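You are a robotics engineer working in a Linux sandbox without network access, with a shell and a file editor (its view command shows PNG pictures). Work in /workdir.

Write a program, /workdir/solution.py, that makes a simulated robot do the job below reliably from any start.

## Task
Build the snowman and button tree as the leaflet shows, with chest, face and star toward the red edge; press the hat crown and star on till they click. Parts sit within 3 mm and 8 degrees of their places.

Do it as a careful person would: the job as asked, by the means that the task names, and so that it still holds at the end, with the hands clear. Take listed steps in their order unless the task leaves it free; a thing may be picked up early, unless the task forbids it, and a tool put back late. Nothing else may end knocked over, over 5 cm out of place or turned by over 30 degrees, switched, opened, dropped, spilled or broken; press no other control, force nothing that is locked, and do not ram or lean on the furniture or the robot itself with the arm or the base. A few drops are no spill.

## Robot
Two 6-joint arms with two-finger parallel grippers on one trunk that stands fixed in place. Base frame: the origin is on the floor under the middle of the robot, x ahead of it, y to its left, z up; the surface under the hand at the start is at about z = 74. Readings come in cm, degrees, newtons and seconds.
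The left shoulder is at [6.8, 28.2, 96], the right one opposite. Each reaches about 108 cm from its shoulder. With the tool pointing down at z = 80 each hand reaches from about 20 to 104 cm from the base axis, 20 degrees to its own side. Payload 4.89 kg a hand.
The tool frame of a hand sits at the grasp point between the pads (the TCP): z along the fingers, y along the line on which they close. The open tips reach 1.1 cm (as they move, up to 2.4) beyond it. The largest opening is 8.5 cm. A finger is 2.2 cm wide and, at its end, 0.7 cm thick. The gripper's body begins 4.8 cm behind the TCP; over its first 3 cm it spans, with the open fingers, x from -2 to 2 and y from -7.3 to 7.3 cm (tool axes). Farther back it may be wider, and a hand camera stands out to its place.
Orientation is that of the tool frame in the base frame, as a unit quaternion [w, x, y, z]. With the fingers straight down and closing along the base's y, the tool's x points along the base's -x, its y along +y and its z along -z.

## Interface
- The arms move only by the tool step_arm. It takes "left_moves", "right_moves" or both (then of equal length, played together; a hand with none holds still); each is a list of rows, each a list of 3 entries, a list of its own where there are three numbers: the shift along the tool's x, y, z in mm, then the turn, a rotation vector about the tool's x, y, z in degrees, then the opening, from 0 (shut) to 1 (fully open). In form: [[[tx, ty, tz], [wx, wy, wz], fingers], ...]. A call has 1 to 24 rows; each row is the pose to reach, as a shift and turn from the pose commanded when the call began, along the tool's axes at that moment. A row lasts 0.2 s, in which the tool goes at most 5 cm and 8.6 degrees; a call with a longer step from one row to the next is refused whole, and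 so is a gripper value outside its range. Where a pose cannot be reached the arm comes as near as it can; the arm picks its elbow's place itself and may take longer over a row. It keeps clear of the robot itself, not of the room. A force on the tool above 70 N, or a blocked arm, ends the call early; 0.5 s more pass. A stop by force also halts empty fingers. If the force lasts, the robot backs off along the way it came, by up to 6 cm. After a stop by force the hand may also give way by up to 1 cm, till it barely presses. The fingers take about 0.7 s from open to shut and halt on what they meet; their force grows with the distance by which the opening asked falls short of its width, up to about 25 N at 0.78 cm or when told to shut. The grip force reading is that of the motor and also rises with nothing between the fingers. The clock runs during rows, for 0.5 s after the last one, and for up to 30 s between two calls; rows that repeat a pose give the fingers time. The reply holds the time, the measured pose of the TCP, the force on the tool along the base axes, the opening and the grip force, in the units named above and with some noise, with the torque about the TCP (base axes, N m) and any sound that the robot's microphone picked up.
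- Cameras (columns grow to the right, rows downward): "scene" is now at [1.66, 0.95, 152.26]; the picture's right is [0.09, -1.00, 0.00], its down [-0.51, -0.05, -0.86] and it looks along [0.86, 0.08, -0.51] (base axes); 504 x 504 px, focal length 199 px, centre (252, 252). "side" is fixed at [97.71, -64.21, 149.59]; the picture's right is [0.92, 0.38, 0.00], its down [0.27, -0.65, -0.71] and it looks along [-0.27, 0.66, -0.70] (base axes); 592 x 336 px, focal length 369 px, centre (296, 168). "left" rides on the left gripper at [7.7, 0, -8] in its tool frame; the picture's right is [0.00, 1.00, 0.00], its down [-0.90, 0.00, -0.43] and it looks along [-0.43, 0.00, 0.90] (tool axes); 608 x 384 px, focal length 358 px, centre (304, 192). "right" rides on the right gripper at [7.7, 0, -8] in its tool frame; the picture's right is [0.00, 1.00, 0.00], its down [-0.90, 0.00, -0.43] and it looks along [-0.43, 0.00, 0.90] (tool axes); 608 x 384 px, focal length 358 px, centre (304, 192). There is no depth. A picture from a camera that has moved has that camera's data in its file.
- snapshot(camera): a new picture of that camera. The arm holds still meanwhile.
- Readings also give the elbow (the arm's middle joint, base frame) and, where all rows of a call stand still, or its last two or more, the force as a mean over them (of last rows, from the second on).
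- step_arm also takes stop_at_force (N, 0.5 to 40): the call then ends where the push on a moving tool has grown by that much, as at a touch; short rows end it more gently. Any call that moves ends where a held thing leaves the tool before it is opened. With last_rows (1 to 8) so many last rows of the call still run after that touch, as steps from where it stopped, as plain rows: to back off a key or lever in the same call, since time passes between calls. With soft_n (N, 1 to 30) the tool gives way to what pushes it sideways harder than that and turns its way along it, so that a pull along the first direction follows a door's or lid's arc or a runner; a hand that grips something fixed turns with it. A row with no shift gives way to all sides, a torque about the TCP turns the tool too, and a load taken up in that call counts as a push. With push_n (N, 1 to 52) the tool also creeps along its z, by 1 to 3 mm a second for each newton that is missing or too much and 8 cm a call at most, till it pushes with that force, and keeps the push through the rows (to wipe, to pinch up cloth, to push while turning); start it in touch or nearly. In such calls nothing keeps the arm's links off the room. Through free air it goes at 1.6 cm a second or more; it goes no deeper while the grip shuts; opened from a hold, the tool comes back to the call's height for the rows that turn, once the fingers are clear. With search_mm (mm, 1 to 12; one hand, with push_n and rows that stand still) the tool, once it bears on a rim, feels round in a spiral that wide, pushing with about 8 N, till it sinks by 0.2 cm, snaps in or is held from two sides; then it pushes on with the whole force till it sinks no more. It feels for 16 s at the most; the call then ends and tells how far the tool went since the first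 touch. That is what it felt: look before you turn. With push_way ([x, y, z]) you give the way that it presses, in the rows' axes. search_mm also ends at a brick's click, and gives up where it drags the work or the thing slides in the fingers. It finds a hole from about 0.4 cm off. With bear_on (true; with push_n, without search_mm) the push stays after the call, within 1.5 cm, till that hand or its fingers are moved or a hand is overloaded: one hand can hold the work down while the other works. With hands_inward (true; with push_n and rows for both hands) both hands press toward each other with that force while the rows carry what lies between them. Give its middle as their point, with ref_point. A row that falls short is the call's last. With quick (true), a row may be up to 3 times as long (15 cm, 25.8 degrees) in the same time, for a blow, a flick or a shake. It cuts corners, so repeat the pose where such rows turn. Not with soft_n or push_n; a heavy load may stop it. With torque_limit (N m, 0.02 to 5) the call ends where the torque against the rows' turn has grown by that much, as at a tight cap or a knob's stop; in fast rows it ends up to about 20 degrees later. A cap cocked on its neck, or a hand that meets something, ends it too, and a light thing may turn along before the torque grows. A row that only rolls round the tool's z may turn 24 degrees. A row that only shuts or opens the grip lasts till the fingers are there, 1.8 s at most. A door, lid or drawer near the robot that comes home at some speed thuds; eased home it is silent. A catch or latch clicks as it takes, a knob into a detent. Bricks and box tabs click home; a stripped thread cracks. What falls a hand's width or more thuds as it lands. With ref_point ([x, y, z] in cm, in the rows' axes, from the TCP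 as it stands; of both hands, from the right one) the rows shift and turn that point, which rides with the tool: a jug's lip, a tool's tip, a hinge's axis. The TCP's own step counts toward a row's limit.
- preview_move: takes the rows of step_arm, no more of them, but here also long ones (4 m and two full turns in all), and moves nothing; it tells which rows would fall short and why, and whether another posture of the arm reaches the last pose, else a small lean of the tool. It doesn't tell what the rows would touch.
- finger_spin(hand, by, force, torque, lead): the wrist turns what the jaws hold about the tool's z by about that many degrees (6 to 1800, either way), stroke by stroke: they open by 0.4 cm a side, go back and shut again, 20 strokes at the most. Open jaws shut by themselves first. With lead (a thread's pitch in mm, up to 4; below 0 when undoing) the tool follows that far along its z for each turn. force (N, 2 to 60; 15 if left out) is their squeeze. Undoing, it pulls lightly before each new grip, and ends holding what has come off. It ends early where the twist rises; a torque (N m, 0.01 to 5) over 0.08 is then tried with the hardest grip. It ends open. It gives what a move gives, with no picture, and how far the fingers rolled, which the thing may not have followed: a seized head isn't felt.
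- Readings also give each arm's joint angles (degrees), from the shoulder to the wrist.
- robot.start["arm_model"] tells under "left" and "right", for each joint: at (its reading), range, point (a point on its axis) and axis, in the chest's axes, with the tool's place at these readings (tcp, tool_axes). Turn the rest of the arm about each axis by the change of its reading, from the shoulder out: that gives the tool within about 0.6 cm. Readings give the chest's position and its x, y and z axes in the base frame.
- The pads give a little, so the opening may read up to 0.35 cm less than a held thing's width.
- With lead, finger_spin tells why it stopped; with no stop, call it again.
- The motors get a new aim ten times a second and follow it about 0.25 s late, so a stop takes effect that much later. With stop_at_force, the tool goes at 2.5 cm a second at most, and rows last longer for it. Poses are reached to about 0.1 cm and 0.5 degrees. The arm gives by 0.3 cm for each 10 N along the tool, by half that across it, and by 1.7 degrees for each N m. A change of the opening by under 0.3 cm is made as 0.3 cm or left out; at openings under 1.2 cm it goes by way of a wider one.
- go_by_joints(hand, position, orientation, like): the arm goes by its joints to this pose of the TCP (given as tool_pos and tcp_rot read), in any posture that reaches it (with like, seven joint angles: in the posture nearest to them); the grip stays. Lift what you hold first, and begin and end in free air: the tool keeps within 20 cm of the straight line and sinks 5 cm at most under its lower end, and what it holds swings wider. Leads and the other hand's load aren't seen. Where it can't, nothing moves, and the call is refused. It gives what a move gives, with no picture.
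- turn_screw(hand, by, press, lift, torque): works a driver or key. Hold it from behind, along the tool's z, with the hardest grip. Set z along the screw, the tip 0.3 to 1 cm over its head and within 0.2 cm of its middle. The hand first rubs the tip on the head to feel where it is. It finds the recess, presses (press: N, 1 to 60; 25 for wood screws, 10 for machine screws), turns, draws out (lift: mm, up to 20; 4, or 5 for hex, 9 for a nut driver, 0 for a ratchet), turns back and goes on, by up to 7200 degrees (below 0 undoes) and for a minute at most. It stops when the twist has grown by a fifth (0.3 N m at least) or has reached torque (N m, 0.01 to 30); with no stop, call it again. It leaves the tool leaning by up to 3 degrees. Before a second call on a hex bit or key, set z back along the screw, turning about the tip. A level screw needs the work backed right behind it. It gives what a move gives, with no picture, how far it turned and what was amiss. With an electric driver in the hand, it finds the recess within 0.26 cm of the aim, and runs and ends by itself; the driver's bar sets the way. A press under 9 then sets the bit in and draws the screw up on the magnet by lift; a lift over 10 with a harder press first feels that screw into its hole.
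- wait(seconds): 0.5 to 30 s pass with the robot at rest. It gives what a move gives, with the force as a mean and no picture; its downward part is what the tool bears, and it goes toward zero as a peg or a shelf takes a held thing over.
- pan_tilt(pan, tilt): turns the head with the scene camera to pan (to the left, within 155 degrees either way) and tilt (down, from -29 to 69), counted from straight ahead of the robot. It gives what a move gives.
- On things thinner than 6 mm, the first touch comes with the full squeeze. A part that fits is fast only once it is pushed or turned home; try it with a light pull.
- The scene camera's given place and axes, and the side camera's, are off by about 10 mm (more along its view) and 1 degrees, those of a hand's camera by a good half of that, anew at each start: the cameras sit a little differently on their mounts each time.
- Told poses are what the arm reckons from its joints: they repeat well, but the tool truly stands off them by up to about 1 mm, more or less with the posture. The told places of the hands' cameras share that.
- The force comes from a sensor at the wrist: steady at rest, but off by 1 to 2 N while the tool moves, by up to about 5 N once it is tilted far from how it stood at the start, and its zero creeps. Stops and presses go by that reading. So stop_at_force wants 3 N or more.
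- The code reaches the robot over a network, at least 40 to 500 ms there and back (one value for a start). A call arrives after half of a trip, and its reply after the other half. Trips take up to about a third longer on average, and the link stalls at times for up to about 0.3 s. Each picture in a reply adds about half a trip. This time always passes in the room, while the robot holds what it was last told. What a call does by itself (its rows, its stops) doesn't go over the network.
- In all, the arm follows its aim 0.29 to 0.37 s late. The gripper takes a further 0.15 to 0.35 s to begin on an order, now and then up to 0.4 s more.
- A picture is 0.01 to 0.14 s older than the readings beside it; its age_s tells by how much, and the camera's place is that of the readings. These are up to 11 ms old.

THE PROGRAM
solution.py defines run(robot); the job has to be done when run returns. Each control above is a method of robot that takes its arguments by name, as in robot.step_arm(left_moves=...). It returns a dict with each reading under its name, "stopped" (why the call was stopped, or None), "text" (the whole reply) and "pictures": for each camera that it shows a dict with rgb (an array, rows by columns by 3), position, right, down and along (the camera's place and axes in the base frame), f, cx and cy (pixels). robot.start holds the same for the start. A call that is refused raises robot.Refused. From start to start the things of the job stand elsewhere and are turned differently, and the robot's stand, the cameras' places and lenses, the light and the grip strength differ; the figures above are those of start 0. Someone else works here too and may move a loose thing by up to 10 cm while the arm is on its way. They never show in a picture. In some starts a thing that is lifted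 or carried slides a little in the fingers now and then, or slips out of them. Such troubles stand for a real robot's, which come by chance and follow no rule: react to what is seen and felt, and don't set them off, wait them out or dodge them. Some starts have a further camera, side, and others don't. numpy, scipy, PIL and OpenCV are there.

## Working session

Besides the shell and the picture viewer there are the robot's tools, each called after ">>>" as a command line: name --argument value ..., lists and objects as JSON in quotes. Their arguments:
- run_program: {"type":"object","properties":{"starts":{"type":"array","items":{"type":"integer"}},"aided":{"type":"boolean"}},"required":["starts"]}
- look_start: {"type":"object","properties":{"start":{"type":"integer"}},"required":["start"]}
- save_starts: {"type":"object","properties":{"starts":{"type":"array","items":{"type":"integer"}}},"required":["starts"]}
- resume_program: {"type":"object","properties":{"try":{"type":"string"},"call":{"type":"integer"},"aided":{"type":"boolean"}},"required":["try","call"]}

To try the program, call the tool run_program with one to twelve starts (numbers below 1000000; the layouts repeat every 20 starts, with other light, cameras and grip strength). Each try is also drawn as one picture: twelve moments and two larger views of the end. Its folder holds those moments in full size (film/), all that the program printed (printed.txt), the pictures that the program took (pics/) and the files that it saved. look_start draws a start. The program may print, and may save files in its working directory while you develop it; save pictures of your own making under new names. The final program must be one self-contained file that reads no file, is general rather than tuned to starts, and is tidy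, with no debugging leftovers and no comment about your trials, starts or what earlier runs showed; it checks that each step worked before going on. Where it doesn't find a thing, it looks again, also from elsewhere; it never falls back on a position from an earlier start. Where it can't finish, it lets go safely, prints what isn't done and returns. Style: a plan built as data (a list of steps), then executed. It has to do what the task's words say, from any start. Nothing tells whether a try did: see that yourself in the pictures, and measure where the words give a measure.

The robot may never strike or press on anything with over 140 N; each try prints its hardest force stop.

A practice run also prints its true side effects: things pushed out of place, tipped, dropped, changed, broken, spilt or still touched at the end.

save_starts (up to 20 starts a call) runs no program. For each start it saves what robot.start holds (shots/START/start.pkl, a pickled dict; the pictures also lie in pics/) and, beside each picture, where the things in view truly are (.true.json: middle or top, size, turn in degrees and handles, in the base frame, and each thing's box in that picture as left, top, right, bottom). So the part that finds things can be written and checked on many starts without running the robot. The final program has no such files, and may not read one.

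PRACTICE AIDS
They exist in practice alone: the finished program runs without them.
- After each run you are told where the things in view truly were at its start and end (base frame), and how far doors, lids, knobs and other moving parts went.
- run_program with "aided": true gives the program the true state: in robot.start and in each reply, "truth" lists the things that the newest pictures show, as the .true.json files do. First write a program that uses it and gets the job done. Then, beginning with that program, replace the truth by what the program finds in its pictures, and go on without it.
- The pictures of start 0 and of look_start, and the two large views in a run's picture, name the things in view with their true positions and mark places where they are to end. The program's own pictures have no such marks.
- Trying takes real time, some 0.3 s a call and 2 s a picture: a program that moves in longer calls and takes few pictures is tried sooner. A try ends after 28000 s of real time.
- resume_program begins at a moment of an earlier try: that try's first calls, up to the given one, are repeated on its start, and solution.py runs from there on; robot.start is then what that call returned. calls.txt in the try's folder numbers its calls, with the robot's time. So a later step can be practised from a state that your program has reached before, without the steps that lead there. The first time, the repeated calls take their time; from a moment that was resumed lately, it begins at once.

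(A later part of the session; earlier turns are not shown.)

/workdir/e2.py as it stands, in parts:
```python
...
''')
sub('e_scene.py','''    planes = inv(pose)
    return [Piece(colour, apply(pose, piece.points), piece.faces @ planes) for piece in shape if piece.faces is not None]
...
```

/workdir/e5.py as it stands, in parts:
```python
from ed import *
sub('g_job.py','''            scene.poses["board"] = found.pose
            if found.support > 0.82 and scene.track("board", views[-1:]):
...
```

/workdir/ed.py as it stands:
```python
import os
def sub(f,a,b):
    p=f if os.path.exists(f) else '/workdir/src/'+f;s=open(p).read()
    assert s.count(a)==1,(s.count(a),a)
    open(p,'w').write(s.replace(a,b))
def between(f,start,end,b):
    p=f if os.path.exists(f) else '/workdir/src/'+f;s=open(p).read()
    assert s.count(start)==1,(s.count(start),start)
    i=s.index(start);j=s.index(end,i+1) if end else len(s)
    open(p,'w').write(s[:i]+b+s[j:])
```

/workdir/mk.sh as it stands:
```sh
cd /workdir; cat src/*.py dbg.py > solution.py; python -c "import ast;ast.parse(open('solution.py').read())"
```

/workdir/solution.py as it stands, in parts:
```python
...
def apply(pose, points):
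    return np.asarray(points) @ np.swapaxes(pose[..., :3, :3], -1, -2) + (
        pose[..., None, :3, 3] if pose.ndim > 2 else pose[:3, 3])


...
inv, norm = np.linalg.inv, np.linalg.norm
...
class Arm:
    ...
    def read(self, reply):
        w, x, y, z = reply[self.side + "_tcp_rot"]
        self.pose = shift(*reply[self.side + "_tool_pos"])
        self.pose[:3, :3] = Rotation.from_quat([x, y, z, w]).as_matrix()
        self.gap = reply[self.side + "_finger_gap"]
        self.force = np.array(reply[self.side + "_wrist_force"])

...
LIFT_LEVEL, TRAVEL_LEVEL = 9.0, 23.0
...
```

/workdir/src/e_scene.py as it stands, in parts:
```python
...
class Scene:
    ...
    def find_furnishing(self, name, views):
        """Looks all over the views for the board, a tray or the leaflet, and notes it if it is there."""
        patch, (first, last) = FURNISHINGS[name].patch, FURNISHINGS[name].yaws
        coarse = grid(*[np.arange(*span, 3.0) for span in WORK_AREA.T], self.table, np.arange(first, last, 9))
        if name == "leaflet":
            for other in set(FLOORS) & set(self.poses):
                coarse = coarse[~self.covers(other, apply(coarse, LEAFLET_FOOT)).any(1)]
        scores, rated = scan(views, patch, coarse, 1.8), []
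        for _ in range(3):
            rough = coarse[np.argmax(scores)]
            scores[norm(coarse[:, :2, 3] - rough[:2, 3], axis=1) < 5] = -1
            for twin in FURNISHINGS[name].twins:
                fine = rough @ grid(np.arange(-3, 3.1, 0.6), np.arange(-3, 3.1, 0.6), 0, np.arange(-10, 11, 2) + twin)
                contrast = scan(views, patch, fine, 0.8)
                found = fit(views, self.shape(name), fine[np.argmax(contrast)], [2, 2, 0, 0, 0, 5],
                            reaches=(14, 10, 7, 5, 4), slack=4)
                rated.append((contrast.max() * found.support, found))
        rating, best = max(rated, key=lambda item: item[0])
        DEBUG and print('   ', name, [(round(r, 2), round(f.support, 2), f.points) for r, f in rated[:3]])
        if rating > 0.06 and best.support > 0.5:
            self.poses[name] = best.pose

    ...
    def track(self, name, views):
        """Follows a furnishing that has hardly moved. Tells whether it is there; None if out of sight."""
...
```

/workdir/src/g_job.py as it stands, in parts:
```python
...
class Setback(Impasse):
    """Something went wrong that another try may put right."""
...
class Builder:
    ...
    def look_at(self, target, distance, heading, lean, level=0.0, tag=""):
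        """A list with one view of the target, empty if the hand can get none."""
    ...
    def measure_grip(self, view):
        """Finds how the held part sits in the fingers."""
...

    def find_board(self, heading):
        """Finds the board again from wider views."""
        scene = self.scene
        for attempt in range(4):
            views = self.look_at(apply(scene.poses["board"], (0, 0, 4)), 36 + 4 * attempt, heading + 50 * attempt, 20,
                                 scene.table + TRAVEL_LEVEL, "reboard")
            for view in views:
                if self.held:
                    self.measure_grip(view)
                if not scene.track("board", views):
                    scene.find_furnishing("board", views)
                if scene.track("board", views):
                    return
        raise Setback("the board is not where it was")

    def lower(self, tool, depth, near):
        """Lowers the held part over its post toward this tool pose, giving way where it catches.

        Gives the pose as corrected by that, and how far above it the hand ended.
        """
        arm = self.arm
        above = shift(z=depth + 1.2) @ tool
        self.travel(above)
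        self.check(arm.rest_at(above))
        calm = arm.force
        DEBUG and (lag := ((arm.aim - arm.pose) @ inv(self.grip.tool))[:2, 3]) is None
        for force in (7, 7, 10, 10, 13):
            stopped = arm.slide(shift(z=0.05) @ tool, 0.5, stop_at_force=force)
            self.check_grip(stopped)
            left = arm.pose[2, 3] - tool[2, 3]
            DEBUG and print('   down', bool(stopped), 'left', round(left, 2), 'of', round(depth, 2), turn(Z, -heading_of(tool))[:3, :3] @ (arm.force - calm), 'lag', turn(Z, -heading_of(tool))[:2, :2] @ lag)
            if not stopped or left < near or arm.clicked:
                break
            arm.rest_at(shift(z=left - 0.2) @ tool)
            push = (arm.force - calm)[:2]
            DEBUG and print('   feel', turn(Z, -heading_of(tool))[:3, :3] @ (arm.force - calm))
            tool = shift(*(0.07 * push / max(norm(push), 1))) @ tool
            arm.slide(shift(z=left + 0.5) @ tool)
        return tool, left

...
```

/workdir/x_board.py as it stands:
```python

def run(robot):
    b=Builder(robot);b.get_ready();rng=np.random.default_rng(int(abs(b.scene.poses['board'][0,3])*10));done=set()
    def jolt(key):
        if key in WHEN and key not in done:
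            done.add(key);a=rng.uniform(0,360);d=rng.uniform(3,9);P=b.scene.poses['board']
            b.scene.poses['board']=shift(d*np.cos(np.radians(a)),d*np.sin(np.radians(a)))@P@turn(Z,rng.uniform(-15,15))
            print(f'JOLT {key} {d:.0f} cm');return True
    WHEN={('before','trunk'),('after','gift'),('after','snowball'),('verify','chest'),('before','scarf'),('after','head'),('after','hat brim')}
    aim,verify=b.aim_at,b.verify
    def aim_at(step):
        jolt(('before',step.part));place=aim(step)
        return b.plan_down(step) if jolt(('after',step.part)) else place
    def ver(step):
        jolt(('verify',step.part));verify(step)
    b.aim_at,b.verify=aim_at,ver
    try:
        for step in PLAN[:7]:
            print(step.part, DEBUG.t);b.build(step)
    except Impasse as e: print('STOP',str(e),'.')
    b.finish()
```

View /workdir/v/a.png

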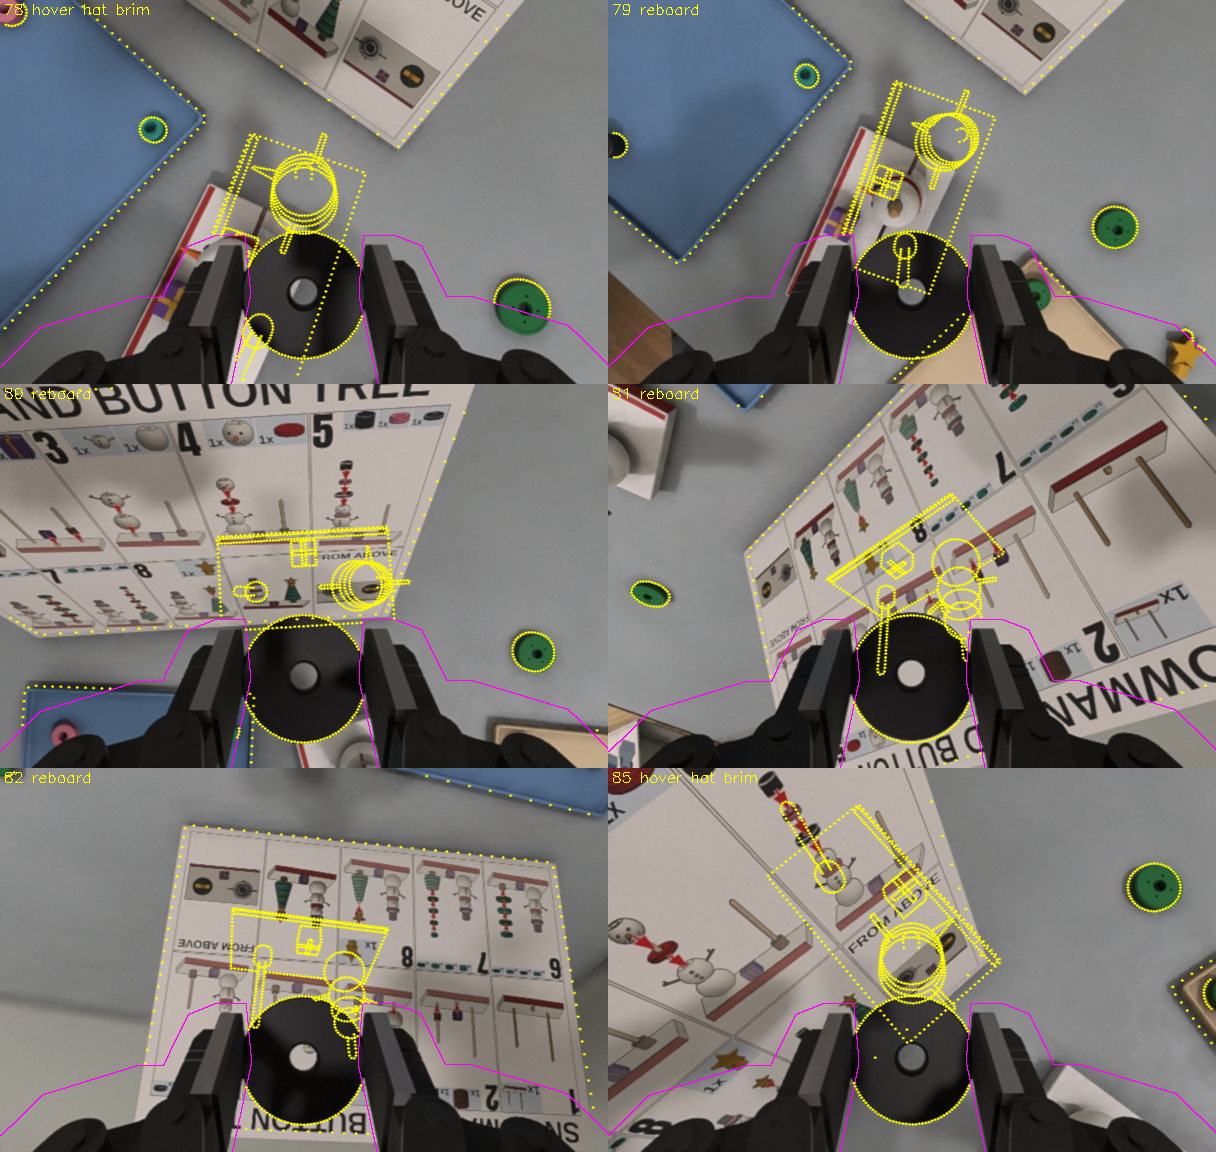

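```bash
cd /workdir && cat > /tmp/e3.py <<'E'
import sys;sys.path.insert(0,'/workdir')
from ed import *
sub('e_scene.py','''        """Looks all over the views for the board, a tray or the leaflet, and notes it if it is there."""
''','''        """Looks for the board, a tray or the leaflet, all over the views or round its former place, and notes it."""
''')
sub('e_scene.py','''        if name == "leaflet":
            for other''','''        if name in self.poses:
            coarse = coarse[norm(coarse[:, :2, 3] - self.poses[name][:2, 3], axis=1) < 14]
        elif name == "leaflet":
            for other''')
between('g_job.py','    def find_board(self, heading):','    def lower(','''    def find_board(self, heading):
        """Finds the board again from wider views."""
        scene, views, former = self.scene, [], self.scene.poses["board"]
        for attempt in range(4):
            for view in self.look_at(apply(former, (0, 0, 4)), 36 + 4 * attempt, heading + 70 * attempt, 20,
                                     scene.table + TRAVEL_LEVEL, "reboard"):
                if self.held:
                    self.measure_grip(view)
                views.append(view)
                if not scene.track("board", views):
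                    scene.find_furnishing("board", views)
                if scene.track("board", views):
                    return
                scene.poses["board"] = former
        raise Setback("the board is not where it was")

''')
E
python /tmp/e3.py; cat src/*.py x_board.py dbg.py > solution.py && python -c "import ast;ast.parse(open('solution.py').read())"
```

```text
(no output)
```

>>> run_program --starts '[1111,1116]'

```text
start 1111: the program ran to its end; ended at 531 s after 271 calls; force stops 0; side effects: none; picture: runs/034_start1111/film.png
truly, at the start (base frame, cm): snow board middle [72.9, 3.9, 82.6], turned -161.0 degrees; large snowball middle [69.2, 30.1, 76.7], turned -87.0 degrees; snowman chest middle [79.8, 30.5, 76.3], turned -87.0 degrees; scarf ring middle [59.6, 38.1, 75.0], turned -87.0 degrees; snowman head middle [59.9, 21.1, 76.0], turned -87.0 degrees; hat brim middle [69.7, 21.6, 74.9], turned -87.0 degrees; hat band middle [78.0, 39.1, 74.9], turned -87.0 degrees; tree trunk middle [69.5, -15.7, 75.6], turned -90.0 degrees; widest green tree button middle [69.5, -24.2, 75.0], turned -90.0 degrees; widest teal tree button middle [60.3, -15.7, 75.0], turned -90.0 degrees; large green tree button middle [92.5, -15.0, 74.5], turned 82.0 degrees; large teal tree button middle [60.3, -32.7, 75.0], turned -90.0 degrees; medium green tree button middle [81.0, -14.0, 75.0], turned 126.0 degrees; medium teal tree button middle [69.5, -32.7, 75.0], turned -90.0 degrees; small green tree button middle [60.3, -24.2, 75.0], turned -90.0 degrees; small teal tree button middle [80.1, 20.1, 75.0], turned 147.0 degrees
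truly, at the end (base frame, cm): snow board middle [73.0, 3.8, 82.6], turned -160.0 degrees; large snowball middle [78.7, 4.6, 78.2], turned -114.0 degrees; snowman chest middle [78.6, 4.7, 82.2], turned -157.0 degrees; scarf ring middle [78.7, 4.7, 84.6], turned -119.0 degrees; snowman head middle [78.5, 5.3, 86.6], turned -160.0 degrees; hat brim middle [78.7, 4.7, 88.5], turned -126.0 degrees; hat band middle [78.0, 39.1, 74.9], turned -87.0 degrees; tree trunk middle [68.2, 0.9, 77.1], turned -65.0 degrees; widest green tree button middle [69.5, -24.2, 75.0], turned -90.0 degrees; widest teal tree button middle [60.3, -15.7, 75.0], turned -90.0 degrees; large green tree button middle [92.5, -15.0, 74.5], turned 82.0 degrees; large teal tree button middle [60.3, -32.7, 75.0], turned -90.0 degrees; medium green tree button middle [81.0, -14.0, 75.0], turned 126.0 degrees; medium teal tree button middle [69.5, -32.7, 75.0], turned -90.0 degrees; small green tree button middle [60.3, -24.2, 75.0], turned -90.0 degrees; small teal tree button middle [80.1, 20.1, 75.0], turned 147.0 degrees
trunk: the trunk is no longer under the fingers; trying again (t 122.2 call 50)
JOLT ('before', 'trunk') 8 cm (t 145.7 call 62)
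The trunk slipped out of the fingers over its post. (t 161.4 call 72)
JOLT ('after', 'gift') 7 cm (t 190.4 call 87)
The gift slipped out of the fingers over its post. (t 193.8 call 89)
gift: the gift does not sit as it should; trying again (t 220.6 call 101)
JOLT ('after', 'snowball') 9 cm (t 295.4 call 135)
snowball: the snowball did not go down its post; trying again (t 327.8 call 155)
JOLT ('verify', 'chest') 5 cm (t 384.8 call 185)
JOLT ('before', 'scarf') 4 cm (t 402.4 call 195)
JOLT ('after', 'head') 7 cm (t 457.3 call 224)
head: the head did not go down its post; trying again (t 467.1 call 230)
JOLT ('after', 'hat brim') 7 cm (t 500.6 call 251)
hat brim: the hat brim did not go down its post; trying again (t 509.4 call 257)

start 1116: the program ran to its end; ended at 561 s after 259 calls; force stops 0; side effects: none; picture: runs/034_start1116/film.png
truly, at the start (base frame, cm): snow board middle [55.1, 8.5, 82.6], turned 27.0 degrees; large snowball middle [54.1, 35.2, 76.7], turned -91.0 degrees; snowman chest middle [63.3, 35.0, 76.3], turned -91.0 degrees; scarf ring middle [45.1, 43.9, 75.0], turned -91.0 degrees; snowman head middle [44.0, 26.9, 76.0], turned -91.0 degrees; hat brim middle [53.9, 26.7, 74.9], turned -91.0 degrees; hat band middle [63.5, 43.5, 74.9], turned -91.0 degrees; tree trunk middle [50.6, -12.9, 75.6], turned -87.0 degrees; widest green tree button middle [51.1, -21.4, 75.0], turned -87.0 degrees; widest teal tree button middle [41.4, -13.5, 75.0], turned -87.0 degrees; large green tree button middle [75.3, -20.5, 74.5], turned -89.0 degrees; large teal tree button middle [42.5, -30.5, 75.0], turned -87.0 degrees; medium green tree button middle [75.5, -6.3, 74.5], turned -29.0 degrees; medium teal tree button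 middle [51.6, -29.9, 75.0], turned -87.0 degrees; small green tree button middle [41.9, -22.0, 75.0], turned -87.0 degrees; small teal tree button middle [63.1, 26.5, 75.0], turned -91.0 degrees
truly, at the end (base frame, cm): snow board middle [56.2, 10.3, 82.6], turned 36.0 degrees; large snowball middle [51.0, 8.1, 78.2], turned -116.0 degrees; snowman chest middle [51.0, 8.0, 82.2], turned 36.0 degrees; scarf ring middle [51.0, 8.0, 84.6], turned -95.0 degrees; snowman head middle [51.3, 7.4, 86.6], turned 36.0 degrees; hat brim middle [50.9, 8.0, 88.5], turned -136.0 degrees; hat band middle [63.5, 43.5, 74.9], turned -91.0 degrees; tree trunk middle [60.0, 14.6, 77.1], turned -72.0 degrees; widest green tree button middle [51.1, -21.4, 75.0], turned -87.0 degrees; widest teal tree button middle [41.4, -13.5, 75.0], turned -87.0 degrees; large green tree button middle [75.3, -20.5, 74.5], turned -89.0 degrees; large teal tree button middle [42.5, -30.5, 75.0], turned -87.0 degrees; medium green tree button middle [75.5, -6.3, 74.5], turned -29.0 degrees; medium teal tree button middle [51.6, -29.9, 75.0], turned -87.0 degrees; small green tree button middle [41.9, -22.0, 75.0], turned -87.0 degrees; small teal tree button middle [63.1, 26.5, 75.0], turned -91.0 degrees
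JOLT ('before', 'trunk') 4 cm (t 149.3 call 52)
JOLT ('after', 'gift') 8 cm (t 204.4 call 78)
gift: the gift did not go down its post; trying again (t 235.6 call 97)
snowball: the snowball slipped out of the fingers; trying again (t 279.8 call 120)
JOLT ('after', 'snowball') 6 cm (t 297.6 call 128)
snowball: the snowball did not go down its post; trying again (t 335.8 call 148)
JOLT ('verify', 'chest') 5 cm (t 408.4 call 180)
JOLT ('before', 'scarf') 3 cm (t 429.1 call 190)
JOLT ('after', 'head') 6 cm (t 474.9 call 212)
head: the head did not go down its post; trying again (t 486.7 call 218)
JOLT ('after', 'hat brim') 5 cm (t 526.1 call 239)
hat brim: the hat brim did not go down its post; trying again (t 536.4 call 245)
```

```bash
cd /workdir && sed -n '/^trunk [0-9]/,/^snowball [0-9]/p' runs/034_start1111/dbg.txt | cut -c1-170 | tail -52; awk '$1>=66 && $1<=92' runs/034_start1111/moves.txt | cut -c1-330; grep -B8 -A8 "snowball slipped" runs/034_start1116/dbg.txt | cut -c1-170
```

```text
   in hand trunk ((1.0), 35, ([-0., -0.,  0.,  0., -0., -0.])) ((1.0), 35, ([-0., -0.,  0.,  0., -0., -0.]))
   track board 0.99 318 [-0.    0.03 -0.05]
   tip 1.0 9 [ 0.01 -0.  ]
   place trunk heading -71.0 lean 33.0 short 0 cost 0.1
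The trunk slipped out of the fingers over its post.
   track board 1.0 356 [-0.01  0.    0.02]
   verify trunk 0.95 32 [ 0.02 -0.02  0.03  0.    0.   -0.  ]
gift 166.5
   sight gift 0.83 [68.76 38.62 74.45] 3.4 0.0 [-0.06 -0.12  0.01]
   take gift left cost 0.1 heading 3.0 lean 33.0 2.6 4.2
   pregrip 0.92 185 [0.04 0.01 0.01]
   at False [ 0.02 -0.07 -0.02]
   gap 2.59 [-1.9 -2.6  1.4]
   in hand gift ((0.88), 157, ([ 0.07,  0.  ,  0.  , -0.  ,  0.  , -0.  ])) ((0.88), 157, ([ 0.07,  0.  ,  0.  , -0.  ,  0.  , -0.  ]))
   track board 1.0 344 [ 0.03  0.01 -0.08]
   in hand gift ((0.88), 157, ([ 0.,  0.,  0., -0., -0.,  0.])) ((0.88), 157, ([ 0.,  0.,  0., -0., -0.,  0.]))
   track board 0.99 209 [ 0.02 -0.02  0.05]
JOLT ('after', 'gift') 7 cm
   place gift heading -245.0 lean 33.0 short 0 cost 0.0
   stopped: stopped in row 5 (left hand): the held thing left the tool; the commanded pose is now the  [77.48 10.44 81.38] [-0.1  0.5 -0.2] 0.0
The gift slipped out of the fingers over its post.
   track board 0.28 360 [0.35 0.22 1.67]
   track board 0.35 293 [ 0.35  0.72 -0.92]
    board [((0.17), (0.48), 312), ((0.34), (0.94), 291), ((0.07), (0.41), 297)]
   track board 0.93 291 [-0. -0. -0.]
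   verify gift 0.22 100 [-0.   -0.01 -0.06  0.    0.   -0.71]
   track board 0.93 353 [-0.01  0.02 -0.07]
   verify gift 0.13 97 [0.01 0.02 0.3  0.   0.   1.69]
   track board 0.93 325 [-0.01 -0.02  0.07]
   verify gift 0.18 94 [ 0.01  0.02 -0.03  0.    0.   -1.21]
gift: the gift does not sit as it should; trying again
   unmoved 0.0
   sight gift 0.17 [71.98  6.52 75.95] 107.0 0.0 [-0.01 -0.01 -0.  ]
   sight gift 0.38 [74.35  8.94 75.95] 59.5 0.0 [ 2.36  2.41 -0.  ]
   track board 0.93 306 [ 0.04 -0.01  0.01]
   track blue tray 1.0 38 [-0.08 -0.11 -0.18]
   track tan tray 1.0 44 [-0.11 -0.18 -0.1 ]
   sight gift 0.89 [75.15 10.26 75.94] 59.7 0.0 [ 0.02 -0.05 -0.  ]
   take gift left cost 0.5 heading -210.0 lean 42.0 2.6 4.2
   pregrip 0.83 187 [-0.04  0.01 -0.  ]
   at False [ 0.06  0.01 -0.  ]
   gap 2.59 [ 0.5  1.3 -1.2]
   in hand gift ((0.79), 157, ([-0.  ,  0.01,  0.  , -0.  , -0.  , -0.  ])) ((0.8), 157, ([-0.  ,  0.01,  0.  , -0.  , -0.  , -0.  ]))
   track board 0.99 210 [-0.03 -0.01 -0.01]
   in hand gift ((0.85), 157, ([-0.01, -0.  ,  0.  ,  0.  , -0.  ,  0.  ])) ((0.85), 157, ([-0.01, -0.  ,  0.  ,  0.  , -0.  ,  0.  ]))
   track board 1.0 241 [ 0.02 -0.   -0.02]
   place gift heading -250.0 lean 42.0 short 0 cost 0.0
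   down False left 0.04 of 1.3 [ 0.   0.  -0.3] lag [-0.04  0.01]
   track board 0.97 214 [-0.    0.01  0.01]
   track board 0.98 359 [-0.    0.03 -0.02]
   verify gift 0.93 95 [-0.01  0.05  0.11  0.    0.    0.2 ]
snowball 278.2
67 152.9 right 5 [-25.0, 7.0, 62.0] 0.0 [68.86, -4.48, 96.96] 2.16 [0.2, -0.1, -1.1] [9.5, 31.0, 0.0, 82.0, 113.7, 57.0, 90.6] ["right joints allow a turn about the tool's z of: [80.0, -260.0]"]
69 155.3 right 6 [17.0, 1.0, 66.0] 0.0 [68.18, 0.57, 92.38] 2.16 [0.4, 0.3, -1.6] [13.8, 37.8, 0.0, 76.7, 111.3, 57.2, 83.8] ["right joints allow a turn about the tool's z of: [90.0, -260.0]"]
70 156.9 right 4 [-0.0, -0.0, -0.0] 0.0 [68.2, 0.47, 92.38] 2.16 [0.2, 0.3, -1.7] [13.7, 37.8, 0.0, 76.8, 111.3, 57.2, 83.7] ["right joints allow a turn about the tool's z of: [90.0, -250.0]"]
71 160.1 right 15 [-39.0, -0.0, 61.0] 0.0 [68.18, 0.47, 87.49] 0.8 [-0.3, -0.7, 0.4] [13.7, 40.9, 0.0, 79.3, 116.9, 57.1, 83.6] ["right joints allow a turn about the tool's z of: [90.0, -250.0]", 'stopped in row 12 (right hand): the held thing left the tool; the commanded pose is now the measured one']
72 161.4 right 1 [0.0, 0.0, 0.0] 0.4 [68.18, 0.47, 87.49] 3.39 [-0.2, -0.5, -1.1] [13.7, 40.9, 0.0, 79.3, 116.9, 57.1, 83.6] ["right joints allow a turn about the tool's z of: [90.0, -250.0]"]
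73 162.4 right 1 [0.0, 0.0, 0.0] 0.4 [68.18, 0.47, 87.5] 3.39 [-0.1, -0.4, -1.3] [13.7, 40.9, 0.0, 79.3, 116.8, 57.1, 83.6] ["right joints allow a turn about the tool's z of: [90.0, -250.0]"]
74 163.6 right 2 [20.0, 0.0, -31.0] 0.4 [68.21, 0.47, 91.17] 3.39 [0.5, -0.1, -1.3] [13.7, 38.5, 0.0, 77.5, 112.7, 57.1, 83.6] ["right joints allow a turn about the tool's z of: [90.0, -250.0]"]
75 166.5 right 11 [85.0, 0.0, 3.0] 1.0 [65.82, 7.45, 95.51] 8.48 [-0.5, -0.3, 0.1] [31.2, 42.4, 0.0, 58.8, 100.4, 94.9, 102.2] ["right joints allow a turn about the tool's z of: [70.0, -270.0]"]
77 171.3 right 17 [-273.0, -448.0, -104.0] 1.0 [32.08, -32.05, 108.2] 8.48 [-0.7, 0.2, -0.2] [-7.5, -35.5, 0.0, 122.9, 87.6, 90.3, -7.7] ["right joints allow a turn about the tool's z of: [180.0, -160.0]"]
78 175.3 left 16 [-414.0, 71.0, 244.0] 1.0 [73.33, 39.06, 83.5] 8.51 [-2.2, -2.6, 1.1] [-8.1, 52.9, 0.0, 55.6, 75.4, 92.5, -3.6] ["left joints allow a turn about the tool's z of: [170.0, -170.0]"]
80 178.0 left 4 [21.0, -2.0, 42.0] 0.49 [69.26, 38.68, 81.14] 4.24 [-1.8, -2.8, 0.9] [-8.1, 48.4, 0.0, 67.8, 83.2, 92.8, -4.0] ["left joints allow a turn about the tool's z of: [170.0, -180.0]"]
82 180.9 left 9 [-20.0, -0.0, 30.0] 0.49 [69.29, 38.58, 77.51] 4.24 [-2.0, -2.6, 1.3] [-8.2, 50.7, 0.0, 69.4, 87.5, 92.4, -4.4] ["left joints allow a turn about the tool's z of: [170.0, -180.0]"]
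83 182.4 left 1 [-0.0, 0.0, 0.0] 0.0 [69.29, 38.58, 77.52] 2.59 [-1.9, -2.6, 1.4] [-8.2, 50.7, 0.0, 69.4, 87.5, 92.4, -4.4] ["left joints allow a turn about the tool's z of: [170.0, -180.0]"]
84 187.7 left 22 [111.0, -269.0, -159.0] 0.0 [70.16, 11.8, 97.08] 2.59 [-0.1, -0.5, -0.5] [4.1, 24.2, 0.0, 96.4, 135.4, 60.0, 117.4] ["left joints allow a turn about the tool's z of: [290.0, -50.0]"]
86 190.4 left 8 [-38.0, 1.0, 152.0] 0.0 [71.94, 6.96, 82.34] 2.59 [0.1, -0.3, -0.1] [8.6, 40.6, 0.0, 96.0, 153.7, 61.8, 121.9] ["left joints allow a turn about the tool's z of: [290.0, -50.0]"]
88 192.2 left 5 [-17.0, -63.0, 0.0] 0.0 [77.48, 10.44, 81.38] 0.0 [-0.1, 0.5, -0.2] [5.5, 44.9, 0.0, 89.4, 152.2, 62.5, 124.9] ["left joints allow a turn about the tool's z of: [300.0, -50.0]", 'stopped in row 5 (left hand): the held thing left the tool; the commanded pose is now the measured one']
89 193.8 left 1 [0.0, 0.0, 0.0] 0.45 [77.48, 10.43, 81.41] 3.81 [-0.4, 0.0, -0.3] [5.5, 44.9, 0.0, 89.4, 152.4, 62.5, 124.9] ["left joints allow a turn about the tool's z of: [300.0, -50.0]"]
90 194.8 left 1 [0.0, 0.0, 0.0] 0.45 [77.48, 10.43, 81.41] 3.81 [-0.4, 0.0, -0.3] [5.5, 44.9, 0.0, 89.4, 152.4, 62.5, 124.9] ["left joints allow a turn about the tool's z of: [300.0, -50.0]"]
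91 196.0 left 2 [21.0, -0.0, -33.0] 0.45 [77.45, 10.4, 85.36] 3.81 [0.0, 0.0, -0.8] [5.5, 41.3, 0.0, 88.9, 148.2, 62.6, 125.0] ["left joints allow a turn about the tool's z of: [300.0, -50.0]"]
92 199.3 left 13 [116.0, 18.0, -49.0] 1.0 [78.78, 3.11, 95.69] 8.51 [-0.3, -0.1, 0.3] [20.1, 52.1, 0.0, 40.6, 90.4, 94.5, 120.3] ["left joints allow a turn about the tool's z of: [290.0, -50.0]"]
   verify gift 0.93 90 [ 0.02 -0.04  0.02  0.    0.    0.47]
snowball 260.3
   sight snowball 0.96 [54.07 35.33 74.5 ] 0.0 0.0 [-0.01 -0.14  0.02]
   take snowball left cost 0.0 heading -20.0 lean 33.0 5.4 7.0
   pregrip 1.0 111 [ 0.04 -0.01  0.01]
   at False [ 0.04 -0.02  0.02]
   gap 5.36 [1.2 0.1 0.1]
   stopped: stopped in row 5 (left hand): the held thing left the tool; the commanded pose is now the  [54.33 35.27 94.31] [ 1.9 -0.2 -1.8] 0.0
snowball: the snowball slipped out of the fingers; trying again
   sight snowball 0.96 [54.23 35.61 74.49] 0.0 0.0 [0.24 0.22 0.01]
   take snowball left cost 0.1 heading 10.0 lean 33.0 5.4 7.0
   pregrip 1.0 111 [0.06 0.03 0.02]
   at False [-0.01 -0.03  0.06]
   gap 5.36 [ 0.8  0.6 -0.5]
   in hand snowball ((0.91), 127, ([ 0.11, -0.01,  0.  ,  0.  ,  0.  ,  0.  ])) ((0.91), 127, ([ 0.11, -0.01,  0.  ,  0.  ,  0.  ,  0.  ]))
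   track board 1.0 139 [ 0.06  0.   -0.  ]
   tip 1.0 10 [-0.04 -0.01]
```

```bash
cd /workdir && sh mk.sh && cp solution.py sol_035.py
```

```text
(no output)
```

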